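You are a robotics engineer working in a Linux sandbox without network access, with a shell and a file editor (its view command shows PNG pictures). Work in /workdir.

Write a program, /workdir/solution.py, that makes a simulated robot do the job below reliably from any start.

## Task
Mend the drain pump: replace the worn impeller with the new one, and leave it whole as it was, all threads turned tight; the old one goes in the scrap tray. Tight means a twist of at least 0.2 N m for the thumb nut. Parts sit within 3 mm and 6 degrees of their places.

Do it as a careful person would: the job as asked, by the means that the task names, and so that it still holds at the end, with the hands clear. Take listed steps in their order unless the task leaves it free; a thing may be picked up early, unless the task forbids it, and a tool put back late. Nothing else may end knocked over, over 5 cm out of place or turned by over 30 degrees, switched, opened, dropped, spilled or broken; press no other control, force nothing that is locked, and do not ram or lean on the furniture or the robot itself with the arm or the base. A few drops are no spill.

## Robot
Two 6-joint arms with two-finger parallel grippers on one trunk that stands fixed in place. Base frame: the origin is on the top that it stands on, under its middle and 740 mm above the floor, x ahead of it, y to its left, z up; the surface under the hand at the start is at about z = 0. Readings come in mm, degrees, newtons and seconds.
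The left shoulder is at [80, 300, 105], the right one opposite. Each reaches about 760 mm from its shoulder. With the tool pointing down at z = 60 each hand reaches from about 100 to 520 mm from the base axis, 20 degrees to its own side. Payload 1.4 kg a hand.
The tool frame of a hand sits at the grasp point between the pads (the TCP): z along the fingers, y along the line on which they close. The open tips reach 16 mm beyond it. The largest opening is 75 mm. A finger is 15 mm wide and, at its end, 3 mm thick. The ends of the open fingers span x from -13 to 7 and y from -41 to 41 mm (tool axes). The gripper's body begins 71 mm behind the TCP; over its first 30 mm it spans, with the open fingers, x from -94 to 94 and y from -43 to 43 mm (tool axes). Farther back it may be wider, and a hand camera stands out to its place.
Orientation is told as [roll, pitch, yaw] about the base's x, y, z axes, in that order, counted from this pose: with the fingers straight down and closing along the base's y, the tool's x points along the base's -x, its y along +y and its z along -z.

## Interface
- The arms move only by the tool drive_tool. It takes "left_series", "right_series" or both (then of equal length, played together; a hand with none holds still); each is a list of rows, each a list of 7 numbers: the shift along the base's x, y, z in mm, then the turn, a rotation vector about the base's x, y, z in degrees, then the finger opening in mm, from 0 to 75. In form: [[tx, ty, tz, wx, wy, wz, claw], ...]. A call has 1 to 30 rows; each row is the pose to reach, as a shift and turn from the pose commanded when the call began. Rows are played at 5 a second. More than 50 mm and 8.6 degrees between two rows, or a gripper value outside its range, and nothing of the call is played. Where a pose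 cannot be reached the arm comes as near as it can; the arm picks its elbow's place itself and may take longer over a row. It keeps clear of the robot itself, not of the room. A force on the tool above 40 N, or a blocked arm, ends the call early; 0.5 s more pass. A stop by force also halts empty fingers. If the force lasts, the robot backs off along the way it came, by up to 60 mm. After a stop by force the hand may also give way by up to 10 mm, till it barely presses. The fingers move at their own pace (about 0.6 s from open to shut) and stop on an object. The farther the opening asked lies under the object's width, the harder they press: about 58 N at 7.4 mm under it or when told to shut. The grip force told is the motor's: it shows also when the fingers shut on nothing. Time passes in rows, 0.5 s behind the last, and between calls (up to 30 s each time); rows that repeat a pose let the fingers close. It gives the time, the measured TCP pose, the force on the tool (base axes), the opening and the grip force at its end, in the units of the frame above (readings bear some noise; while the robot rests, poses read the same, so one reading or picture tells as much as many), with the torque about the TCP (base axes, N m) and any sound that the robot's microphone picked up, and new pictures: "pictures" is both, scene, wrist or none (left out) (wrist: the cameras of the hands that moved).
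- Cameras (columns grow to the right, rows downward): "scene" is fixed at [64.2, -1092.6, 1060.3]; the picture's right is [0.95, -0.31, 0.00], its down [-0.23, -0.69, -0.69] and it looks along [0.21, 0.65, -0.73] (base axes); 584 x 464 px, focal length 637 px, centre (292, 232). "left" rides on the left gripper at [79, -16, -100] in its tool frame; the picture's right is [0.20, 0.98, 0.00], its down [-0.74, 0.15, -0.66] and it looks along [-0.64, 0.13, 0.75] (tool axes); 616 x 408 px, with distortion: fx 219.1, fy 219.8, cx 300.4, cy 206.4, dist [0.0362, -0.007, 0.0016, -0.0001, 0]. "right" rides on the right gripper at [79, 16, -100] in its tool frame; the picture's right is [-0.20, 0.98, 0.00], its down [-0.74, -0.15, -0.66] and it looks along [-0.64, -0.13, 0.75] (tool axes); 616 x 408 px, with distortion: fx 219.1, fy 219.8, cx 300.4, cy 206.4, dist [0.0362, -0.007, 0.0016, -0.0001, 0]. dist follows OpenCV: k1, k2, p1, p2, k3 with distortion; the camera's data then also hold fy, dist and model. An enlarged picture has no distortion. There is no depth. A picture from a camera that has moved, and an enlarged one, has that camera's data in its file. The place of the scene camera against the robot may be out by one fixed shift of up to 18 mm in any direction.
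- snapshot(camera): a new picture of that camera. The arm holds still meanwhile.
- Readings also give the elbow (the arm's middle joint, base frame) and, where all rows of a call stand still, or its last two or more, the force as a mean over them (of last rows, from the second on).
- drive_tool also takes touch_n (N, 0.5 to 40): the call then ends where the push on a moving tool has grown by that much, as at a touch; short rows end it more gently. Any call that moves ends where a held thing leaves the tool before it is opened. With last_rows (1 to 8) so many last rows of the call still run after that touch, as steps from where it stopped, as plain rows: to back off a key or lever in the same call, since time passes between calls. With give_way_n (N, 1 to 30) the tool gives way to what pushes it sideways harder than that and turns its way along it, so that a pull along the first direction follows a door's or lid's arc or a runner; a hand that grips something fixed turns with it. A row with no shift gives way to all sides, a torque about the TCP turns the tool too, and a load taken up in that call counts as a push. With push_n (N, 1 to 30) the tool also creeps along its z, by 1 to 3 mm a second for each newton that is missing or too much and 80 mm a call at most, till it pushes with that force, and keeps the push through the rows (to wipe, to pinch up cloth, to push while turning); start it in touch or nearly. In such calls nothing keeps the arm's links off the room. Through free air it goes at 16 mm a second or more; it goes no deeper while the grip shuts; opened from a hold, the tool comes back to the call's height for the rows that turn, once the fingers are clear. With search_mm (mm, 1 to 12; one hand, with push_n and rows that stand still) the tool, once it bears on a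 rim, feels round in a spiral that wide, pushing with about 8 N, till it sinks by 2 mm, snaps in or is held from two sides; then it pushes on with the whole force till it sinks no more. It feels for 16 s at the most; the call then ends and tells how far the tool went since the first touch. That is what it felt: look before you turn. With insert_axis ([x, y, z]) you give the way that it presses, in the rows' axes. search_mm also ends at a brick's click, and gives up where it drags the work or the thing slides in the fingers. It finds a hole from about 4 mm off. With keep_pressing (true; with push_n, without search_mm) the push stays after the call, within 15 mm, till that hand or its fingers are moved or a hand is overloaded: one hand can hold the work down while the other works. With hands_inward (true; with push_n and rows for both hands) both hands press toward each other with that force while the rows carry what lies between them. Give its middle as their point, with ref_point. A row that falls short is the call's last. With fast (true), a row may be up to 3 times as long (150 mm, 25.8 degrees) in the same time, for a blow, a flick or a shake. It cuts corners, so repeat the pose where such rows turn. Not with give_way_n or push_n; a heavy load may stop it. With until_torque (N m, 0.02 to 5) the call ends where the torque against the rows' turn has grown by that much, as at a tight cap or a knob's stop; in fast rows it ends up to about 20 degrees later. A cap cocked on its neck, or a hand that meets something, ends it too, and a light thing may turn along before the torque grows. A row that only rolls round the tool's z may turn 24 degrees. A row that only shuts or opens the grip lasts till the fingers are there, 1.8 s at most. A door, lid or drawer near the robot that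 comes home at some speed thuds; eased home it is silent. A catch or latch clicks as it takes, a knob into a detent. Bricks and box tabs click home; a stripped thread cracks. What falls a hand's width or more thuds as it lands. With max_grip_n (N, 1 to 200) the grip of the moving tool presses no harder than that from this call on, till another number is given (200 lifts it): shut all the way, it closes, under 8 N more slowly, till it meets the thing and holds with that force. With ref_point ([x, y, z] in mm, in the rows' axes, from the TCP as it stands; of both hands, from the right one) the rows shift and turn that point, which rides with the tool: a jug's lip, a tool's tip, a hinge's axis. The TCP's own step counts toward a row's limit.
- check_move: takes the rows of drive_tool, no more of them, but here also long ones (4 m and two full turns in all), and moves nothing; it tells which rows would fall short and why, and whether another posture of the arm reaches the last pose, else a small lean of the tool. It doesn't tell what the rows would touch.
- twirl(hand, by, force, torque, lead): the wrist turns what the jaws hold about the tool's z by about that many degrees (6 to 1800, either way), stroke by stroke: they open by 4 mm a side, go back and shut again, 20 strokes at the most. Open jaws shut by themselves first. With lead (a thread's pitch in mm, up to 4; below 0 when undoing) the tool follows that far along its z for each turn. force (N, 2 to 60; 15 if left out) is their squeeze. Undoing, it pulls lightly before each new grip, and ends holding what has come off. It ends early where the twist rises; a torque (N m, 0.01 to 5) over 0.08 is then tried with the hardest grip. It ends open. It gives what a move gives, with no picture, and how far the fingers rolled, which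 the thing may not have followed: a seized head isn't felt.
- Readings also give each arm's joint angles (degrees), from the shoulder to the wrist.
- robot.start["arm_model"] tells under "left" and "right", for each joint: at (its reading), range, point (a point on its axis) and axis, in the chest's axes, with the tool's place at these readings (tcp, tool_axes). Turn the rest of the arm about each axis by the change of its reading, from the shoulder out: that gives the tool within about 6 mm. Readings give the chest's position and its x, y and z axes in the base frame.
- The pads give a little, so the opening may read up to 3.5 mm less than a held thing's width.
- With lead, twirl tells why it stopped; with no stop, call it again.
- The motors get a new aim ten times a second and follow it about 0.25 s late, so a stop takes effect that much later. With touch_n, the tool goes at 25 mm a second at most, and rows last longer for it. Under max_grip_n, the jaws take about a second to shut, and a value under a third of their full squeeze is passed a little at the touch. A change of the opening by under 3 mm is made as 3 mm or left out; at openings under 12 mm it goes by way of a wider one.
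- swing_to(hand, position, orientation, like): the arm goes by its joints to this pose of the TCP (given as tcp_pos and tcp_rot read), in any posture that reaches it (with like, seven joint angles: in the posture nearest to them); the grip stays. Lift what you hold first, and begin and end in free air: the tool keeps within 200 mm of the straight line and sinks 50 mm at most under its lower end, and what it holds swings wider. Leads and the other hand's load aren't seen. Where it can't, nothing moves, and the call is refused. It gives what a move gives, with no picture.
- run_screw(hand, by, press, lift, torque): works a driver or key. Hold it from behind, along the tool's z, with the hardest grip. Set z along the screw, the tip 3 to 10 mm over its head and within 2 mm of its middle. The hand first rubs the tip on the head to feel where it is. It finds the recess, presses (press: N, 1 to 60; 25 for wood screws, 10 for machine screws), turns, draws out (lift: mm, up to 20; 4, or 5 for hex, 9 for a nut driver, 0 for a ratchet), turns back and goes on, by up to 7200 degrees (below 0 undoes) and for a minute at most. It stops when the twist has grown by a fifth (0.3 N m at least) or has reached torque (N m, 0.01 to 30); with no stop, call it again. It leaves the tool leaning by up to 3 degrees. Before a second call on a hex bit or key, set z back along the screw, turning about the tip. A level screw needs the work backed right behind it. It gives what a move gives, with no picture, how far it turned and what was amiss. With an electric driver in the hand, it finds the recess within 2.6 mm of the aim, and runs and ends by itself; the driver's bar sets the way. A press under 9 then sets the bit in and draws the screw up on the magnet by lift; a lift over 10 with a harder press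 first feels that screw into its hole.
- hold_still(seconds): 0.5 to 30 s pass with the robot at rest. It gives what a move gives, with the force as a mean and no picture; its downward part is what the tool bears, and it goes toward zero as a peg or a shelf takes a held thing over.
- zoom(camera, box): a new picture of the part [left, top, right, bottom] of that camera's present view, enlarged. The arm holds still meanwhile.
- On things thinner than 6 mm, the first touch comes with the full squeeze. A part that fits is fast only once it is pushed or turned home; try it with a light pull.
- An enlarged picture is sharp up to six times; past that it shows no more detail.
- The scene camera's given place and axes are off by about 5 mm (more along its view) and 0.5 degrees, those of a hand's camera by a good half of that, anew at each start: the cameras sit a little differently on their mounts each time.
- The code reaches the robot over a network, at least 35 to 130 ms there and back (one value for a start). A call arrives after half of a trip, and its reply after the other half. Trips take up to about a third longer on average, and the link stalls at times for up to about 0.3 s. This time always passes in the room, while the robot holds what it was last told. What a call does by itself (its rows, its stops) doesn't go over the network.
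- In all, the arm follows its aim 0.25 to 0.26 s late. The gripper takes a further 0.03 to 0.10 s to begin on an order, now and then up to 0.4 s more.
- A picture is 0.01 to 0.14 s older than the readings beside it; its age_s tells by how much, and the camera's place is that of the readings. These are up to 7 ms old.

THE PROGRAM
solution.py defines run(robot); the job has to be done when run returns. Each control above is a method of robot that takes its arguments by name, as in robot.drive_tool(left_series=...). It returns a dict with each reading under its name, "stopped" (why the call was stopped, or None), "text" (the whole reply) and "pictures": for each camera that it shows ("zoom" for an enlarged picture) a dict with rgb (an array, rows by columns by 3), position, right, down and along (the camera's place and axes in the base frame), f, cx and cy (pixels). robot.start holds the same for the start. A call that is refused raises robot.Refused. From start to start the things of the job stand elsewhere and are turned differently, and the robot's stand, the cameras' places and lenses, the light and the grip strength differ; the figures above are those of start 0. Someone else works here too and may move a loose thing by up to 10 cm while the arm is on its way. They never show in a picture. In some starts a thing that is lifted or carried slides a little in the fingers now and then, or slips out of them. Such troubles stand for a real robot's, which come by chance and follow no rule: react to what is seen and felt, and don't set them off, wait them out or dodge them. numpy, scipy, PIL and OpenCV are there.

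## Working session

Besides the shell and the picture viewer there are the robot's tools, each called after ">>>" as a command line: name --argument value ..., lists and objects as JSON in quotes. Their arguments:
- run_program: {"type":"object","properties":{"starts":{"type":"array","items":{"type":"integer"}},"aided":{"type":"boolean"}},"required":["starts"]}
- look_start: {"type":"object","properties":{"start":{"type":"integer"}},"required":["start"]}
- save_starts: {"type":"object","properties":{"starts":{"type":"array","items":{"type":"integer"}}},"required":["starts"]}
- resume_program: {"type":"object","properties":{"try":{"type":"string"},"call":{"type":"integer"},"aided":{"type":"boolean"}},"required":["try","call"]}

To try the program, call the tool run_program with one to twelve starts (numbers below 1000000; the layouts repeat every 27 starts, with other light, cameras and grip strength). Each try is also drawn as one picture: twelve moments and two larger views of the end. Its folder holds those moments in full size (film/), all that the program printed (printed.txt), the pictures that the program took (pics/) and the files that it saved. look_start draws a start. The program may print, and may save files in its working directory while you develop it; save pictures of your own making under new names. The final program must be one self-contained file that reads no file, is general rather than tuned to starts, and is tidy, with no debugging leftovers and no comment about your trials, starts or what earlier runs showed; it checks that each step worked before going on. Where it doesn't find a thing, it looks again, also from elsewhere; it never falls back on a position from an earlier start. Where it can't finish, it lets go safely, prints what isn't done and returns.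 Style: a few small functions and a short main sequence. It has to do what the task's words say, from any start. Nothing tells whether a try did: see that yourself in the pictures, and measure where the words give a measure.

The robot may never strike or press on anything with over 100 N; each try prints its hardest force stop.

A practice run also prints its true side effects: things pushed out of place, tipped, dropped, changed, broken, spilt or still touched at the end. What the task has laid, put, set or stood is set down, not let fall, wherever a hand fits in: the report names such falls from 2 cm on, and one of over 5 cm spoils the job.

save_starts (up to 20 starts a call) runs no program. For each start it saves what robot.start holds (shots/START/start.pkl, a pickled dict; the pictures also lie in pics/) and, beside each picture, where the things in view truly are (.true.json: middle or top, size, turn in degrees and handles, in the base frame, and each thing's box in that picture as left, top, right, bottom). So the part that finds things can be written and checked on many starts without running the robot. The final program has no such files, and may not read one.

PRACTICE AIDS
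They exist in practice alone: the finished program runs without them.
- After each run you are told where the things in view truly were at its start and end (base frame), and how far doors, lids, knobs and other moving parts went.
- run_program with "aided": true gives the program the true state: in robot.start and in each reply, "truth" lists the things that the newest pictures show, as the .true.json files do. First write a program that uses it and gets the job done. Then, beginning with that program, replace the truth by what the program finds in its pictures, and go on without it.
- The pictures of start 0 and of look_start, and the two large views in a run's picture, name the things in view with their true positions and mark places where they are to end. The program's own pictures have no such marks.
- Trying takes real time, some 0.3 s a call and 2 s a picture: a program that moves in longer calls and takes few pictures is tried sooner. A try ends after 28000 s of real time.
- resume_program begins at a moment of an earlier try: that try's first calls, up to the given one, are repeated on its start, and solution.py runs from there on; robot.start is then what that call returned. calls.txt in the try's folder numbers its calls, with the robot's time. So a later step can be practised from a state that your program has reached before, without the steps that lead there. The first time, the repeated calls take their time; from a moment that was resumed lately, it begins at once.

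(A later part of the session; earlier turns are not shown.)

```bash
cd /workdir; for s in 13 32 2 24; do echo "=== $s"; grep -E '^(DROPPED|   truth|TROUBLE|GAVE| tumble|  !!| plan)|   spot.*thumb nut 0\.[5-9]' runs/031_start$s/log.txt | cut -c1-230; done
```

```text
=== 13
 plan cover 0.47 right
  !! 82 152.5 r 1 [217.5 -43.5 168.1] lag [ 0.2 -0.3 -1.3] F [0.7 2.5 1.1] T [0 5 3] gap 40.3 0.0  heard: thud
DROPPED 0.17 [219.8 -43.7 159.3]
   truth [(278, -147, 9, -53, 180), (240, 63, 99, -162, 0), (147, 34, 99, -162, 0)] [(202, 22, 51, -162, 0)]
   spot 32 thumb nut 0.7 [ 268.8 -128.3   17.2] [-178.6   -1.9   -0.7] (278, -147, 9, -53, 180)
 tumble 111.63 right 177.61 110.06 [ 31.1 -14.3 148.1  15.3 109.5 -29.1]
  !! 100 176.8 r 7 [ 282.1 -133.2   36.9] lag [2.6 0.5 1.5] F [ 0.5 -0.6  2.2] T [-1  3  7] gap 25.1 31.6  the right forearm leant on something, up to 13 N
  !! 101 177.6 r 1 [ 281.3 -132.5   33.2] lag [1.8 1.2 0.8] F [-1.9 -0.3  2. ] T [-7  1  4] gap 25.1 31.5  the right forearm leant on something, up to 6 N
  !! 102 178.4 r 1 [ 281.2 -132.5   31.1] lag [1.7 1.2 1.7] F [-0.6  0.7  2.5] T [-1  6  7] gap 25.1 32.2  the right forearm leant on something, up to 7 N
  !! 103 179.3 r 1 [ 281.3 -132.5   28.6] lag [1.8 1.2 2.2] F [-0.6 -0.2  2.6] T [-5  4  6] gap 25.1 31.3  the right forearm leant on something, up to 7 N
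  !! 105 180.9 r 1 [ 282.  -131.    22.8] lag [2.5 2.7 2.4] F [-0.4  0.   3. ] T [-5  0  9] gap 25.1 31.8  the right forearm leant on something, up to 10 N
  !! 106 181.8 r 1 [ 281.7 -131.6   18.7] lag [2.2 2.1 1.3] F [-1.   0.5  3. ] T [-2  9  1] gap 25.1 31.8  the right forearm leant on something, up to 7 N
  !! 107 182.6 r 1 [ 281.5 -131.3   17.3] lag [2.  2.4 2.9] F [1.3 0.3 3.5] T [-8 -9  6] gap 25.1 31.5  the right forearm leant on something, up to 5 N
  !! 108 183.4 r 1 [ 280.  -130.7   16.9] lag [0.5 3.  5.5] F [ 0.5 -0.1  5.1] T [-5 -7  7] gap 25.1 31.5  the right forearm leant on something, up to 5 N
 tumble 43.43 right 92.52 92.52 [ 31.8  11.4 116.8  51.8  90.   50.2]
 tumble 40.02 right 92.3 92.3 [ 39.1  13.9 113.1  53.1  90.   -0.4]
 tumble 40.04 right 92.25 92.25 [ 38.4  13.5 113.7  52.8  90.   -2.3]
TROUBLE the thumb nut does not stand up
 tumble 40.21 right 92.1 92.1 [ 40.1  13.6 113.5  53.   90.   -0.3]
 tumble 40.02 right 92.04 92.04 [ 38.6  13.5 113.7  52.8  90.   -1.4]
 tumble 40.05 right 91.96 91.96 [ 39.6  13.4 113.7  52.9  90.   -0.1]
 tumble 40.02 right 91.92 91.92 [ 39.4  13.3 113.8  52.9  90.   -0.9]
TROUBLE the thumb nut does not stand up
 tumble 40.02 right 92.09 92.09 [ 38.9  13.7 113.4  52.9  90.   -1.4]
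 tumble 36.98 right 92.25 20.25 [ 34.5 -17.4 149.   12.5  93.5  -4.8]
 plan thumb nut 0.45 right
  !! 353 437.0 r 1 [ 257.9 -100.3  171. ] lag [ 1.4  0.3 -0.1] F [-1.9 -3.  -2.5] T [10  2  3] gap 39.9 0.1  heard: thud
DROPPED 0.69 [260.5 -99.4 162.9]
   truth [(270, -143, 9, -153, 180), (240, 63, 99, -162, 0), (147, 34, 99, -162, 0)] [(202, 22, 51, -162, 0)]
   spot 92 thumb nut 0.7 [ 265.7 -124.7   -4.8] [ 1.   0.4 -6.4] (270, -143, 9, -153, 180)
 plan thumb nut 0.48 right
  !! 376 465.6 r 1 [ 252.  -124.2  136.7] lag [ 0.   0.7 -0.7] F [-1.7 -2.3 -1.9] T [ 6  3 -2] gap 39.9 0.0  heard: thud
DROPPED 0.9 [ 255.4 -123.   126. ]
   truth [] []
   spot 100 thumb nut 0.74 [ 261.4 -104.    21. ] [-179.2    0.4   -1. ] 
 tumble 105.41 right 179.11 108.77 [ 16.6  -3.1 149.5  21.  124.  111.6]
 tumble 68.63 right 93.13 93.13 [ 29.6   2.9 125.3  51.8  90.  105.7]
 tumble 40.02 right 92.19 92.19 [ 38.3  15.1 111.4  53.5  90.   -1.2]
 tumble 40.02 right 91.91 91.91 [ 39.3  15.9 110.6  53.6  90.   -1.1]
TROUBLE the thumb nut does not stand up
 tumble 40.04 right 92.08 92.08 [ 37.6  15.4 111.3  53.3  90.   -2. ]
 tumble 40.04 right 92.08 92.08 [ 37.8  15.8 110.7  53.5  90.   -2.2]
 tumble 40.04 right 92.1 92.1 [ 37.7  15.6 111.   53.4  90.   -1.9]
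 tumble 40.04 right 92.1 92.1 [ 37.8  15.9 110.5  53.6  90.   -2.2]
TROUBLE the thumb nut does not stand up
 tumble 40.03 right 92.11 92.11 [ 37.9  16.3 110.1  53.6  90.   -2. ]
 tumble 40.03 right 92.29 92.29 [ 37.6  16.4 109.8  53.7  90.   -2. ]
 tumble 40.02 right 91.96 91.96 [ 39.   16.6 109.8  53.7  90.   -0.9]
 tumble 40.02 right 91.98 91.98 [ 38.8  16.9 109.3  53.8  90.   -0.9]
TROUBLE the thumb nut does not stand up
GAVE UP the thumb nut does not stand up
  !! 751 940.9 l 1 [247.8  93.2 166.8] lag [-0.3 -1.9 -2. ] F [ 1.  -3.6  2.2] T [5 3 4] gap 39.9 0.0  heard: thud
DROPPED 0.21 [245.5  91.9 156.6]
   truth [(295, -130, 13, 131, 90), (279, 208, 9, 21, 180), (147, 34, 99, -161, 0)] [(202, 24, 51, -161, 0)]
   spot 191 thumb nut 0.81 [278.4 216.6  19.1] [-178.3   -0.2   -0.5] (279, 208, 9, 21, 180)
 tumble 79.23 left 178.26 107.12 [-14.5 -27.7 156.   17.7  77.5  17.8]
 tumble 22.3 left 94.13 22.13 [-34.  -19.2 147.7  26.9 117.1 -44.9]
 plan thumb nut 0.46 left
  !! 818 1020.5 l 1 [283.  213.3 141.3] lag [-2.2 -2.4 -1.4] F [ 0.2  0.9 -2.2] T [-6  0 -5] gap 39.9 0.0  heard: thud
DROPPED 0.99 [287.3 211.4 134.8]
   truth [(295, -130, 13, 131, 90), (287, 210, 9, 180, 0), (147, 34, 99, -161, 0)] [(202, 24, 51, -161, 0)]
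   spot 209 thumb nut 0.89 [280.9 213.6  -1.8] [0.2 0.8 0.4] (287, 210, 9, 180, 0)
 plan thumb nut 0.47 left
DROPPED 0.92 [280.2 203.8  94.3]
   truth [(295, -130, 13, 131, 90), (335, 220, 9, 41, 180), (147, 34, 99, -161, 0)] [(202, 24, 51, -161, 0)]
=== 32
 plan cover 1.44 right
  !! 94 165.5 r 1 [ 386.6 -389.1  165.3] lag [ 1.3 -0.1 -3.9] F [ 0.  -0.5  0.2] T [ 0 -3  4] gap 39.8 0.1  heard: thud
DROPPED 0.38 [ 385.7 -391.2  153.7]
   truth [] []
   spot 36 thumb nut 0.77 [ 375.7 -434.7   19.4] [179.6  -0.3   0.2] 
 tumble 86.9 right 179.53 108.0 [-34.1  11.8 119.9  34.7 123.7 -66.4]
 tumble 61.18 right 92.22 92.22 [-35.9  23.3 100.   56.7  90.   63.6]
  !! 135 214.2 r 18 [ 360.8 -464.8   97.9] lag [ 3.8  4.4 27.4] F [0.1 0.1 0.5] T [0 0 2] gap 19.9 0.2  stopped in row 4 (right hand): the held thing left the tool; the commanded pose is now the measured one
TROUBLE the right arm stopped (stopped in row 4 (right hand): the held thing left the tool; the commanded pose is now the measured one)
   spot 47 thumb nut 0.68 [ 371.9 -435.8   21.1] [179.3   0.9  -4.9] 
 tumble 84.34 right 178.86 106.86 [-34.6  10.8 120.8  34.5 123.5 -65.8]
 tumble 53.31 right 91.82 19.82 [-18.4  12.2 117.1  43.2  54.7  77.3]
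  !! 172 259.3 r 1 [ 348.4 -460.5   37.2] lag [-1.5 -0.7 21. ] F [-0.9 -1.   0. ] T [-3  5  5] gap 20.6 0.2  stopped in row 1 (right hand): the held thing left the tool; the commanded pose is now the measured one
TROUBLE the right arm stopped (stopped in row 1 (right hand): the held thing left the tool; the commanded pose is now the measured one)
 tumble 55.55 right 90.39 90.39 [-36.4  21.1 103.5  55.3  90.   62.5]
 tumble 23.44 right 89.74 17.74 [-31.7  -3.4 137.9  10.1  96.7  -9.3]
TROUBLE the thumb nut is not where it should be
GAVE UP the thumb nut is not where it should be
  !! 216 314.1 r 25 [ 507.1 -335.1  151.3] lag [-0.5  0.4 -4.3] F [-0.4 -0.7 -1.6] T [-2 -1 -1] gap 38.4 0.0  heard: thud
DROPPED 0.18 [ 488.  -358.5  154.2]
   truth [(514, -385, 12, 173, 161), (442, -262, 99, -105, 0), (489, -509, 13, -54, 90)] [(456, -316, 51, -105, 0)]
   spot 96 thumb nut 0.75 [ 480.4 -512.6   12.6] [-75.6  85.1 -40.1] (489, -509, 13, -54, 90)
 tumble 80.5 right 88.79 88.79 [-30.1  45.3  65.   69.7  90.  114.3]
  !! 312 474.3 r 23 [ 496.1 -507.4   86.9] lag [120.  -21.2  12.9] F [ 8.1 -4.4  1.9] T [ 6  9 -3] gap 24.5 43.6  right hand out of reach, approached as far as the arm can: row 2 (row 2: joint 4, 6 at its end (1 is at the shoulder
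TROUBLE the right arm stopped (out of reach)
  !! 313 475.0 r 4 [ 496.2 -506.7   86.5] lag [  0.1   0.7 -45.4] F [ 1.2 -1.9 -0.5] T [-3 -2  0] gap 24.5 43.8  right hand out of reach, approached as far as the arm can: row 1 (row 1: joint 4, 6 at its end (1 is at the shoulder)
TROUBLE the right arm stopped (out of reach)
  !! 314 475.8 r 4 [ 496.  -506.2   86.9] lag [ -0.2   0.5 -44.6] F [ 3.5 -2.7 -1. ] T [-6 -5  3] gap 24.5 43.2  right hand out of reach, approached as far as the arm can: row 1 (row 1: joint 4, 6 at its end (1 is at the shoulder)
TROUBLE the right arm stopped (out of reach)
GAVE UP the right arm stopped (out of reach)
=== 2
 plan cover 0.46 right
  !! 80 141.1 r 1 [206.3 -22.6 174.2] lag [-0.6  0.3  0.1] F [0.9 1.2 1.7] T [-1  3  3] gap 40.0 0.1  heard: thud
DROPPED 0.26 [207.9 -21.2 164.3]
   truth [(207, -31, 9, -76, 0), (161, -125, 99, -19, 0), (253, -156, 99, -19, 0)] [(216, -114, 51, -19, 0)]
   spot 37 thumb nut 0.79 [216.6 -37.    0.3] [-0.5 -2.4  0.7] (207, -31, 9, -76, 0)
 plan thumb nut 76.14 left
TROUBLE the thumb nut is not where it should be
   spot 40 thumb nut 0.77 [207.2 -59.2  16.9] [-1.6 -1.3 -0.5] (207, -31, 9, -76, 0)
 plan thumb nut 32.58 left
  !! 123 192.6 l 1 [201.  -38.6 160. ] lag [-1.1 -1.4 -4.8] F [ 0.8  0.6 -0.1] T [ 1  3 -3] gap 40.3 0.1  heard: thud
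DROPPED 0.93 [196.4 -46.5 145.3]
   truth [(57, 11, 13, -172, 90), (161, -125, 99, -18, 0), (253, -156, 99, -18, 0)] [(216, -114, 51, -19, 0)]
   spot 51 thumb nut 0.68 [ 65.6 -22.2  14.6] [173.2  88.7 -90.8] (57, 11, 13, -172, 90)
 tumble 212.3 left 91.34 91.34 [-88.6  21.1 103.   55.9  90.   -4.6]
  !! 142 214.8 l 16 [61.9 -9.6 82.7] lag [-2.2 -2.  14.4] F [ 0.6 -2.9  1.7] T [8 4 0] gap 40.3 0.1  left hand out of reach, approached as far as the arm can: row 16 (row 16: the arm would meet the robot's body; short by 16.0 mm a
TROUBLE the left arm stopped (out of reach)
  !! 143 216.0 l 1 [62.6 -9.4 81.8] lag [ 0.7  0.2 -0.9] F [0.3 1.1 0. ] T [ 0  5 -2] gap 52.5 0.2  left hand out of reach, approached as far as the arm can: row 1 (row 1: the arm would meet the robot's body; short by 7.0 mm and 0
TROUBLE the left arm stopped (out of reach)
  !! 144 216.8 l 1 [62.5 -9.9 81.5] lag [-0.1 -0.5 -0.3] F [ 0.1 -0.4  2.1] T [3 1 0] gap 64.3 0.1  left hand out of reach, approached as far as the arm can: row 1 (row 1: the arm would meet the robot's body; short by 7.0 mm and 0
TROUBLE the left arm stopped (out of reach)
GAVE UP the left arm stopped (out of reach)
  !! 224 357.6 l 1 [162.5   2.2 185.6] lag [ 0.7 -0.  -1.5] F [-0.1 -2.8  0.9] T [ 4 -2  7] gap 39.7 0.2  heard: thud
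DROPPED 0.78 [161.   -3.2 170.3]
   truth [(57, 11, 13, -172, 90), (123, 148, 9, 8, 180), (246, -156, 99, -21, 0)] [(211, -112, 51, -21, 0)]
   spot 77 thumb nut 0.66 [ 59.3 -36.1  12.9] [ 103.3   85.  -160.6] (57, 11, 13, -172, 90)
 tumble 225.62 left 91.14 91.14 [-89.6  24.1  99.2  56.7  90.   -5.8]
  !! 230 366.5 l 11 [ 57.6 -20.6  83. ] lag [-0.1  1.  16.3] F [-0.2  3.1 -0.2] T [-3  0 -2] gap 39.7 0.1  left hand out of reach, approached as far as the arm can: row 11 (row 11: the arm would meet the robot's body; short by 15.
TROUBLE the left arm stopped (out of reach)
  !! 231 367.8 l 1 [ 57.6 -21.3  81.3] lag [ 0.  -0.7 -1.7] F [-0.2  1.1  1.3] T [-2  5 -4] gap 51.8 0.0  left hand out of reach, approached as far as the arm can: row 1 (row 1: the arm would meet the robot's body; short by 4.0 mm
TROUBLE the left arm stopped (out of reach)
 tumble 225.62 left 91.14 91.14 [-89.6  24.1  99.2  56.7  90.   -5.8]
  !! 235 374.3 l 13 [ 57.9 -21.2 118. ] lag [ 0.2  0.4 51.3] F [-0.2  3.5  0.2] T [6 3 3] gap 41.6 0.0  left hand out of reach, approached as far as the arm can: row 12 (row 12: the arm would meet the robot's body; short by 21.0 m
TROUBLE the left arm stopped (out of reach)
GAVE UP the left arm stopped (out of reach)
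=== 24
 plan cover 1.45 right
  !! 93 158.5 r 1 [281.9 -65.  168.4] lag [ 0.4  0.8 -2.3] F [-0.8  0.1  0.3] T [ 2 -2 -1] gap 39.8 0.1  heard: thud
DROPPED 0.32 [281.4 -65.1 156.8]
   truth [(282, -60, 9, -103, 0), (320, 71, 99, -167, 0), (226, 50, 99, -167, 0)] [(279, 33, 51, -167, 0)]
   spot 36 thumb nut 0.78 [279.5 -62.3   1.2] [0.2 0.4 0.6] (282, -60, 9, -103, 0)
 plan thumb nut 40.42 right
  !! 111 180.9 r 1 [280.3 -46.8 163.1] lag [-0.3 -1.5 -2.7] F [ 1.   0.2 -0.6] T [-1  4  6] gap 39.8 0.0  heard: thud
DROPPED 0.14 [285.6 -42.3 155.9]
   truth [(226, -212, 13, -167, 90), (320, 71, 99, -167, 0), (226, 50, 99, -167, 0)] [(279, 33, 51, -167, 0)]
   spot 44 thumb nut 0.72 [ 227.9 -218.9    6.4] [  91.4   85.  -165.8] (226, -212, 13, -167, 90)
 tumble 34.79 right 90.13 18.13 [ 59.3  19.4 125.2  63.1  66.1 -37.5]
 plan thumb nut 0.46 right
  !! 156 232.7 r 1 [ 268.8 -121.6  165.2] lag [-0.8  0.9 -0.4] F [ 1.1  0.3 -0.3] T [ 2  6 -2] gap 39.5 0.1  heard: thud
DROPPED 0.61 [ 271.8 -120.4  157.7]
   truth [] []
   spot 54 thumb nut 0.77 [ 242.2 -154.7   22. ] [-179.8    0.6   -0.8] 
 tumble 85.96 right 179.38 107.69 [ 36.2 -29.8 156.5  17.6  94.8  -6.6]
 tumble 28.81 right 94.55 22.55 [ 53.1 -18.2 147.6  26.9  62.1  46.7]
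 plan thumb nut 0.74 right
  !! 225 317.0 r 1 [275.2 -54.5 166.4] lag [-1.1 -0.4  0.5] F [ 0.7 -0.7  0.5] T [-6 -3 -5] gap 39.8 0.1  heard: thud
DROPPED 0.24 [277.7 -52.  158.6]
   truth [(277, -51, 9, -75, 0), (320, 71, 99, -167, 0), (226, 50, 99, -167, 0)] [(279, 33, 51, -167, 0)]
   spot 73 thumb nut 0.73 [272.5 -52.1   2.1] [ 0.3  0.3 -1.5] (277, -51, 9, -75, 0)
 plan thumb nut 47.49 right
TROUBLE the hand does not come to rest where it should
 plan thumb nut 52.78 right
  !! 261 360.7 r 7 [265.  -55.7  73.7] lag [-4.6  1.1 44.3] F [ 0.1 -2.6  1. ] T [-1 13  6] gap 41.4 0.0  stops so far: 1, the hardest at 42 N | stopped in row 6 (right hand): the force on the tool passed its limit at 42 N (the re
TROUBLE the right arm stopped (stopped in row 6 (right hand): the force on the tool passed its limit at 42 N (the readings are from after the stop); the commanded pose is now the measured one)
  !! 262 362.0 r 1 [265.2 -51.8  67.8] lag [ 0.2  3.9 -5.9] F [ 1.9 -0.4  2.1] T [-7  3  6] gap 53.5 0.2  stops so far: 1, the hardest at 42 N
  !! 263 363.3 r 4 [265.2 -52.3 111.9] lag [ 0.2  3.4 -6.8] F [ 0.2 -0.1 -4.6] T [ 9 -2  1] gap 53.5 0.1  stops so far: 1, the hardest at 42 N
  !! 264 364.1 r 0 [263.5 -55.9 113.6] lag [-1.5 -0.2 -5.1] F [ 0.5  1.8 -1.7] T [ 7 -5  3] gap 53.5 0.0 sync stops so far: 1, the hardest at 42 N
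 plan thumb nut 60.2 right
  !! 265 367.2 r 11 [269.2 -55.7  58.2] lag [-0.4  1.1 -1.2] F [ 0.6 -0.5  2.8] T [-7 12  3] gap 41.4 0.2  stops so far: 1, the hardest at 42 N
  !! 267 369.3 r 7 [273.  -58.2  46.8] lag [ 2.1 -2.8 12.8] F [-0.8 -6.8 13. ] T [45 12 24] gap 41.2 0.1  stops so far: 1, the hardest at 42 N
  !! 269 371.4 r 7 [274.2 -59.2  44.2] lag [ 4.3 -4.6 10.4] F [-1.1 -8.6 16. ] T [63 18 33] gap 41.2 0.1  stops so far: 1, the hardest at 42 N
  !! 271 373.5 r 7 [273.7 -59.2  43.9] lag [ 4.1 -4.8 10.4] F [ -1.7 -12.   16.2] T [75 10 28] gap 40.9 0.1  stops so far: 1, the hardest at 42 N
  !! 273 375.6 r 7 [273.2 -59.2  43.1] lag [ 3.7 -4.6  9.5] F [ -1.2 -13.7  20.4] T [82 20 31] gap 40.9 0.0  stops so far: 1, the hardest at 42 N
  !! 275 377.7 r 7 [272.8 -59.4  40.9] lag [ 4.2 -4.7  7.7] F [  0.1 -15.1  20.1] T [95 27 34] gap 40.9 0.0  stops so far: 1, the hardest at 42 N
  !! 277 379.8 r 7 [256.6 -57.3  20. ] lag [-11.6  -2.6 -10.8] F [-0.1 -7.1 10.2] T [46 -3 12] gap 41.2 0.1  stops so far: 1, the hardest at 42 N
  !! 279 381.9 r 7 [255.7 -56.4  21.4] lag [-10.9  -3.1 -13.1] F [ 1.  -5.2  5.8] T [28  3 12] gap 41.2 0.1  stops so far: 1, the hardest at 42 N
  !! 281 384.0 r 7 [256.9 -55.6  25.5] lag [-8.4 -3.  -9.2] F [-0.3 -4.9  5.3] T [13  5  7] gap 41.2 0.0  stops so far: 1, the hardest at 42 N
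  !! 283 386.1 r 7 [260.  -56.3  29.1] lag [-5.8 -3.8 -5.9] F [ 0.9 -3.9  4.4] T [21  4 11] gap 41.2 0.0  stops so far: 1, the hardest at 42 N
  !! 285 388.2 r 7 [262.9 -55.6  34.6] lag [-3.  -3.3 -0.1] F [-1.  -6.9  4.5] T [42 -3 17] gap 41.2 0.0  stops so far: 1, the hardest at 42 N
TROUBLE the hand does not come to rest where it should
GAVE UP the hand does not come to rest where it should
  !! 286 389.4 r 1 [263.  -55.6  33.6] lag [-2.9 -3.3 -1.1] F [-2.1 -6.1  4.9] T [12  0 11] gap 53.2 0.1  stops so far: 1, the hardest at 42 N
  !! 287 390.8 r 4 [263.2 -49.2  73.7] lag [-2.7  3.1 -6. ] F [ 0.3 -1.2 -3.2] T [  0 -13   3] gap 53.2 0.0  stops so far: 1, the hardest at 42 N
  !! 288 391.6 r 0 [263.4 -52.8  74.4] lag [-2.5 -0.5 -5.3] F [2.  3.2 0.1] T [ 0 -2 -2] gap 53.2 0.0 sync stops so far: 1, the hardest at 42 N
  !! 289 395.1 r 14 [ 259.1 -253.4  206.8] lag [-0.9 -1.5 -1.4] F [-0.8  0.  -2.6] T [ 4 -9  4] gap 53.2 0.1  stops so far: 1, the hardest at 42 N
  !! 290 397.2 r 7 [ 303.  -243.9  370.1] lag [-0.9 -2.6 -1.1] F [-0.2  1.5  3.8] T [ 2  8 -8] gap 53.2 0.1 True stops so far: 1, the hardest at 42 N
  !! 291 399.1 l 7 [266.4 301.1 208.2] lag [0.7 4.4 0. ] F [ 0.8 -1.3  2.3] T [-1 -5  7] gap 75.0 0.0 True stops so far: 1, the hardest at 42 N
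  !! 292 402.1 l 12 [315.2  71.7 159.8] lag [-0.7 -0.1  2.2] F [ 2.6 -1.   1.3] T [2 4 2] gap 38.1 0.1  stops so far: 1, the hardest at 42 N
  !! 294 405.1 l 7 [317.9  70.1 126.9] lag [ 0.1  1.4 -0.8] F [-1.8 -0.4  1. ] T [1 8 8] gap 38.1 0.1  stops so far: 1, the hardest at 42 N
  !! 296 407.4 l 7 [318.8  72.6 129.9] lag [-0.2  1.1  1.9] F [-0.8 -0.8  1.4] T [-2  6  5] gap 38.1 0.0  stops so far: 1, the hardest at 42 N
  !! 298 408.9 l 3 [319.8  71.6 113.7] lag [0.8 0.1 2.8] F [-0.2 -0.7  1.5] T [0 6 4] gap 38.1 0.1  stops so far: 1, the hardest at 42 N
  !! 299 410.8 l 7 [324.8  71.  113.2] lag [ 0.9 -0.5  0.6] F [ 4.2 -0.7  1.7] T [ 8  6 -6] gap 38.1 0.1 True stops so far: 1, the hardest at 42 N
  !! 301 413.9 l 11 [320.7  70.9 111.6] lag [ 0.3 -1.  -1. ] F [ 3.8 -1.6  0.9] T [ 9  0 -5] gap 38.1 0.1 True stops so far: 1, the hardest at 42 N
  !! 303 417.1 l 11 [322.2  71.9 113.7] lag [ 0.9 -0.6 -0.2] F [ 2.  -1.2  1.8] T [  8   2 -11] gap 38.1 0.1 True stops so far: 1, the hardest at 42 N
  !! 305 423.1 l 24 [322.1  71.  113.5] lag [ 0.4 -1.2  0.7] F [1.9 0.1 1.6] T [ 8 -2 -7] gap 37.8 0.0 True stops so far: 1, the hardest at 42 N
  !! 307 429.5 l 24 [322.5  72.9 113.4] lag [ 0.3  0.2 -0.1] F [-0.5  2.5 -0.1] T [ 3 -1 -7] gap 37.8 0.0 True stops so far: 1, the hardest at 42 N
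  !! 309 435.8 l 24 [322.   70.7 114.4] lag [ 0.3 -0.7  0.9] F [0.8 0.7 0.2] T [ 3  3 -2] gap 37.8 0.0 True stops so far: 1, the hardest at 42 N
  !! 311 442.1 l 24 [321.4  72.1 113.3] lag [-0.5  0.8 -0.7] F [1.2 0.3 1.3] T [ 7  4 -8] gap 38.6 0.0 True stops so far: 1, the hardest at 42 N
  !! 313 448.4 l 24 [323.4  69.  114.8] lag [ 1.2 -1.6  0.2] F [1.9 0.2 2. ] T [-1 -1 -7] gap 37.8 0.1 True stops so far: 1, the hardest at 42 N
  !! 315 454.7 l 24 [321.4  71.7 113.2] lag [-0.   0.4 -1.5] F [-0.9  2.  -2. ] T [ 4  3 -7] gap 37.8 0.1 True stops so far: 1, the hardest at 42 N
  !! 317 461.9 l 24 [322.1  70.2 116.7] lag [ 0.1 -0.7  0.2] F [ 2.  -0.8  0.3] T [ 9  1 -8] gap 37.8 0.0 True stops so far: 1, the hardest at 42 N
  !! 319 469.0 l 24 [321.9  70.9 116.3] lag [0.4 0.1 0. ] F [-1.2  1.5 -0.9] T [  1  -1 -10] gap 37.8 0.0 True stops so far: 1, the hardest at 42 N
  !! 321 475.9 l 24 [322.2  69.8 116. ] lag [ 0.6 -0.8 -0.4] F [ 1.4 -1.1  1.1] T [ 4  3 -6] gap 37.8 0.1 True stops so far: 1, the hardest at 42 N
  !! 323 483.0 l 24 [321.9  71.3 117.4] lag [0.3 0.2 0.3] F [ 4.  -2.2  1.2] T [ 7 -1 -6] gap 37.8 0.0 True stops so far: 1, the hardest at 42 N
  !! 325 490.1 l 24 [322.7  68.9 117.3] lag [ 1.1 -1.  -0.4] F [ 2.3 -1.5  0.6] T [ 8 -2 -5] gap 37.8 0.0 True stops so far: 1, the hardest at 42 N
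  !! 327 497.1 l 24 [320.   71.5 117. ] lag [-0.9  0.6 -0.6] F [1.  0.6 0. ] T [ 8 -1 -6] gap 37.8 0.1 True stops so far: 1, the hardest at 42 N
  !! 329 504.2 l 24 [322.4  68.7 118.9] lag [ 0.6 -1.3  0.2] F [-2.5  3.9 -0.8] T [ 1  2 -7] gap 37.8 0.0 True stops so far: 1, the hardest at 42 N
  !! 331 511.2 l 24 [321.1  71.5 118.2] lag [-0.3  0.1  0.1] F [ 0.7 -0.5  1.1] T [ 5  2 -4] gap 37.8 0.2 True stops so far: 1, the hardest at 42 N
  !! 333 513.7 l 2 [321.7  70.8 118.1] lag [ 0.2  0.  -0.1] F [-1.3  1.4  0.1] T [ 5 -4 -2] gap 24.6 24.2  stops so far: 1, the hardest at 42 N
  !! 334 516.4 l 11 [317.8  65.8 120.7] lag [1.2 0.3 0.2] F [1.2 0.  0.2] T [-7 -3 -5] gap 24.6 24.0 True stops so far: 1, the hardest at 42 N
  !! 335 517.6 l 3 [317.   66.3 127.1] lag [ 0.4  0.8 -1.4] F [-2.7  2.7 -2.4] T [-10  -2  -3] gap 24.6 23.8  stops so far: 1, the hardest at 42 N
  !! 336 519.1 l 5 [317.9  66.2 145.3] lag [ 1.3  0.7 -0.2] F [-3.7  2.2 -1.9] T [-11  -2  -7] gap 24.6 24.3  stops so far: 1, the hardest at 42 N
  !! 337 523.4 l 17 [348.1 108.1 170.8] lag [ 0.4  0.3 -2. ] F [ 1.9 -2.3  1.6] T [6 0 3] gap 24.6 24.3  stops so far: 1, the hardest at 42 N
  !! 338 524.3 l 1 [348.3 108.3 170.7] lag [ 0.6  0.5 -2.1] F [-1.1 -0.5 -0.2] T [ 1 -2  2] gap 39.8 0.0  heard: thud | stops so far: 1, the hardest at 42 N
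  !! 339 525.1 l 1 [348.3 108.3 170.7] lag [ 0.6  0.5 -2.1] F [-1.7 -1.6 -2. ] T [ 7 -1  8] gap 39.8 0.1  stops so far: 1, the hardest at 42 N
DROPPED 0.4 [350.8 107.3 158.9]
   truth [(270, -47, 9, -77, 0), (381, 115, 9, -76, 180), (226, 51, 99, -167, 0)] [(280, 34, 51, -168, 0)]
   spot 116 thumb nut 0.77 [385.4 108.8  18.2] [179.8  -0.2   0.1] (381, 115, 9, -76, 180)
 tumble 102.25 left 179.71 108.15 [-19.9  28.4  96.7  58.2  54.1  95.4]
  !! 344 534.5 l 18 [389.1 115.9  57.5] lag [0.8 0.8 0.8] F [ 1.2 -1.2  2.8] T [10  3  2] gap 39.8 0.0  stops so far: 1, the hardest at 42 N
  !! 346 536.7 l 7 [385.9 119.5  27.5] lag [1.1 0.6 0.4] F [ 0.1 -0.4  2.6] T [1 6 1] gap 39.8 0.1  stops so far: 1, the hardest at 42 N
  !! 348 538.8 l 7 [384.4 121.4  27.8] lag [-0.3  0.8 -0.4] F [-0.8  0.6 -0.1] T [-4 -1 -1] gap 39.8 0.0  stops so far: 1, the hardest at 42 N
  !! 350 540.1 l 3 [385.7 121.5  18.2] lag [1.  0.9 4.5] F [-1.8 -0.5  4.3] T [ 9 -8  1] gap 39.5 0.1  stops so far: 1, the hardest at 42 N
  !! 352 541.8 l 1 [387.5 120.7  18.2] lag [2.8 0.1 4.5] F [ 3.2 -0.3  5. ] T [9 5 2] gap 24.9 58.9  stops so far: 1, the hardest at 42 N
  !! 353 542.9 l 3 [384.  121.3  19.7] lag [-0.7  0.7 -2.5] F [-0.6  0.  -2.6] T [-5 -5 -3] gap 24.9 58.7  stops so far: 1, the hardest at 42 N
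  !! 354 549.5 l 30 [391.7 171.   98.6] lag [-10.1  -3.3  24.8] F [-5.9  0.3 -1.8] T [ -3 -12  -2] gap 24.9 58.3  stops so far: 1, the hardest at 42 N
  !! 355 550.9 l 4 [403.7 174.1  72. ] lag [ 1.9 -0.2 -1.8] F [ 3.6 -0.2  2. ] T [-9  9  3] gap 24.9 58.0  stops so far: 1, the hardest at 42 N
  !! 358 553.2 l 7 [402.2 173.4  41. ] lag [-0.1 -0.4 -5.7] F [ 1.7 -0.6  0.4] T [-3  7  5] gap 24.9 58.5  stops so far: 1, the hardest at 42 N
  !! 359 554.0 l 1 [402.7 174.5  41. ] lag [ 0.4  0.7 -2.7] F [ 0.7 -1.2 -1. ] T [-5  4  4] gap 24.9 58.2  stops so far: 1, the hardest at 42 N
  !! 360 554.7 l 1 [403.2 174.5  40.3] lag [ 0.9  0.7 -0.4] F [ 1.1 -0.7  0.6] T [-4  9  4] gap 24.9 58.5  stops so far: 1, the hardest at 42 N
  !! 361 555.5 l 1 [403.4 174.7  39.1] lag [1.1 0.9 1.4] F [ 0.3 -0.6  0. ] T [-2  9  7] gap 24.9 58.9  stops so far: 1, the hardest at 42 N
  !! 362 556.2 l 1 [402.7 175.1  40.4] lag [ 0.4  1.3 -2.4] F [ 1.7 -0.7 -3.1] T [-3 -4  2] gap 24.9 58.3  stops so far: 1, the hardest at 42 N
  !! 363 557.2 l 1 [402.7 175.3  41.2] lag [ 0.4  1.5 -1.6] F [ 0.7 -0.3 -1.7] T [-1 -7  1] gap 41.7 0.2  stops so far: 1, the hardest at 42 N
  !! 364 558.5 l 4 [403.6 175.2  71.8] lag [ 1.3  1.4 -1. ] F [ 0.4 -0.5 -1.8] T [ 1 -6  3] gap 41.7 0.0  stops so far: 1, the hardest at 42 N
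 tumble 62.69 left 93.25 93.25 [-13.9  24.9  97.2  57.9  90.  -73.2]
  !! 366 561.9 l 12 [397.9 173.1  71.8] lag [0.7 0.2 2.1] F [ 2.8 -0.2  2.7] T [-3  7  4] gap 41.7 0.1  stops so far: 1, the hardest at 42 N
  !! 368 564.0 l 7 [400.4 169.3  43.6] lag [ 1.4 -0.7  5.5] F [ 0.3 -0.2  1.2] T [-1  5  6] gap 41.7 0.0  stops so far: 1, the hardest at 42 N
  !! 370 566.1 l 7 [399.1 172.5  38.1] lag [0.1 0.1 0.7] F [-0.9 -1.4  0.8] T [-7  5  2] gap 41.7 0.0  stops so far: 1, the hardest at 42 N
  !! 372 567.4 l 3 [399.8 173.8  21.8] lag [0.8 1.4 0.9] F [ 0.2 -0.1  1.3] T [1 4 9] gap 41.7 0.1  stops so far: 1, the hardest at 42 N
  !! 374 569.3 l 1 [399.4 173.9  20.5] lag [ 0.4  1.5 -0.4] F [ 0.8 -0.4  2.6] T [5 3 3] gap 24.9 58.4  stops so far: 1, the hardest at 42 N
  !! 375 570.4 l 3 [397.7 174.5  24.5] lag [-1.3  2.1 -4.8] F [-0.9  0.4 -3.4] T [-5 -4  0] gap 24.9 57.9  stops so far: 1, the hardest at 42 N
  !! 376 574.6 l 18 [400.  174.2  69.9] lag [ 1.1 -0.8 -0.5] F [ 3.6 -1.1  1.7] T [-2  9 10] gap 24.9 57.2  stops so far: 1, the hardest at 42 N
  !! 379 576.8 l 7 [398.3 174.3  37.8] lag [-0.3 -0.7 -0.9] F [ 3.1 -1.8  1.9] T [-3  7  4] gap 24.9 57.0  stops so far: 1, the hardest at 42 N
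  !! 380 577.6 l 1 [399.1 174.6  36.5] lag [ 0.5 -0.4  0.8] F [-0.1 -0.2  1.1] T [-1  7  6] gap 24.9 57.3  stops so far: 1, the hardest at 42 N
  !! 381 578.3 l 1 [399.3 174.6  32.3] lag [ 0.7 -0.4 -0.4] F [-0.1  0.2 -0.2] T [-1  7  4] gap 24.9 57.3  stops so far: 1, the hardest at 42 N
  !! 382 579.1 l 1 [398.7 174.6  29. ] lag [ 0.1 -0.4 -0.7] F [ 1.3 -2.2  1.6] T [0 9 4] gap 24.9 57.4  stops so far: 1, the hardest at 42 N
  !! 383 579.8 l 1 [398.1 175.   27. ] lag [-0.5  0.   0.3] F [-1.4  0.2  0.7] T [4 6 6] gap 24.9 56.9  stops so far: 1, the hardest at 42 N
  !! 384 580.6 l 1 [398.7 174.9  24.3] lag [ 0.1 -0.1  0.6] F [-0.5 -1.5  1.2] T [1 6 5] gap 24.9 56.8  stops so far: 1, the hardest at 42 N
  !! 385 581.4 l 1 [399.3 174.7  21. ] lag [ 0.7 -0.3  0.3] F [-0.3 -0.9  1.7] T [2 3 4] gap 24.9 56.7  stops so far: 1, the hardest at 42 N
  !! 386 582.1 l 1 [399.3 174.6  20.9] lag [ 0.7 -0.4  3.2] F [ 1.4 -1.6  4.5] T [0 0 0] gap 24.9 57.3  stops so far: 1, the hardest at 42 N
  !! 387 582.9 l 1 [399.4 174.5  20.7] lag [ 0.8 -0.5  6. ] F [ 3.7 -1.7  5.7] T [2 3 3] gap 24.9 57.3  stops so far: 1, the hardest at 42 N
  !! 388 583.6 l 1 [399.  174.8  21.3] lag [ 0.4 -0.2  1.7] F [-0.5 -0.9 -1.1] T [-6 -3  3] gap 24.9 56.8  stops so far: 1, the hardest at 42 N
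  !! 389 584.6 l 1 [399.  174.4  21.4] lag [ 0.4 -0.6  1.8] F [ 0.8 -1.3 -1. ] T [-6 -1  3] gap 41.7 0.4  stops so far: 1, the hardest at 42 N
  !! 390 585.9 l 4 [397.6 175.7  47. ] lag [-1.   0.7 -2.7] F [-0.2 -1.2 -2.2] T [-4 -4  1] gap 41.7 0.0  stops so far: 1, the hardest at 42 N
 tumble 23.77 left 91.42 19.42 [-21.9   3.  131.6   9.5  90.4  -0.5]
  !! 392 589.4 l 13 [392.5 168.9  65.6] lag [2.  1.  1.1] F [0.7 0.9 3.2] T [ 8 10 -1] gap 41.7 0.1  stops so far: 1, the hardest at 42 N
  !! 394 591.5 l 7 [393.1 165.4  36.6] lag [0.3 1.3 0.3] F [-0.3 -0.5  2.8] T [-3  8  1] gap 41.7 0.0  stops so far: 1, the hardest at 42 N
  !! 396 594.0 l 8 [391.6 167.6  36. ] lag [-0.9  0.2 -0.6] F [ 1.2 -0.5  1.2] T [-1  9 -4] gap 41.7 0.1  stops so far: 1, the hardest at 42 N
  !! 398 596.5 l 8 [392.5 169.1  37.4] lag [ 0.7 -0.3  0.7] F [-2.   0.   2.3] T [-3  7  4] gap 41.7 0.0  stops so far: 1, the hardest at 42 N
  !! 400 598.0 l 3 [391.4 169.4  23.3] lag [-0.4  0.   3.2] F [-2.8  1.1  6. ] T [14  6 11] gap 41.7 0.1  stops so far: 1, the hardest at 42 N
  !! 402 599.7 l 1 [392.7 169.7  22.5] lag [0.9 0.3 2.4] F [-1.7 -0.1  3.5] T [9 6 5] gap 24.6 58.2  stops so far: 1, the hardest at 42 N
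  !! 403 600.8 l 3 [389.  170.1  23.7] lag [-2.8  0.7 -4.7] F [-0.6  0.1 -3.8] T [-7 -4 -1] gap 24.6 58.1  stops so far: 1, the hardest at 42 N
  !! 404 606.2 l 23 [402.6 170.7  68.2] lag [ 1.1  0.9 -1.9] F [3.9 0.5 1.5] T [12  4 -5] gap 24.6 58.5  stops so far: 1, the hardest at 42 N
TROUBLE the thumb nut is not where it should be
  !! 406 607.9 l 4 [400.9 170.9 109. ] lag [-0.6  1.1 -6.1] F [-0.7  0.1 -2.6] T [ 3 -9  0] gap 24.6 58.2  stops so far: 1, the hardest at 42 N
  !! 407 608.6 l 0 [400.8 171.  108.6] lag [-0.7  1.2 -6.5] F [ 2.8 -0.4 -0.4] T [4 0 3] gap 24.6 57.8 sync stops so far: 1, the hardest at 42 N
  !! 408 610.9 l 8 [331.8  90.1 161.6] lag [-0.3  0.8 -4.6] F [3.7 1.1 1.6] T [ 7  2 -4] gap 24.6 57.9  stops so far: 1, the hardest at 42 N
  !! 409 612.3 l 1 [331.9  91.  160.9] lag [-0.2  1.7 -5.3] F [ 0.2  0.1 -0.2] T [ 6 -3  1] gap 39.8 0.0  stops so far: 1, the hardest at 42 N
  !! 410 613.0 l 1 [331.9  91.  160.9] lag [-0.2  1.7 -5.3] F [ 0.   0.6 -0.5] T [5 0 1] gap 39.8 0.1  stops so far: 1, the hardest at 42 N
DROPPED 0.15 [329.6  84.5 155.6]
   truth [] []
```

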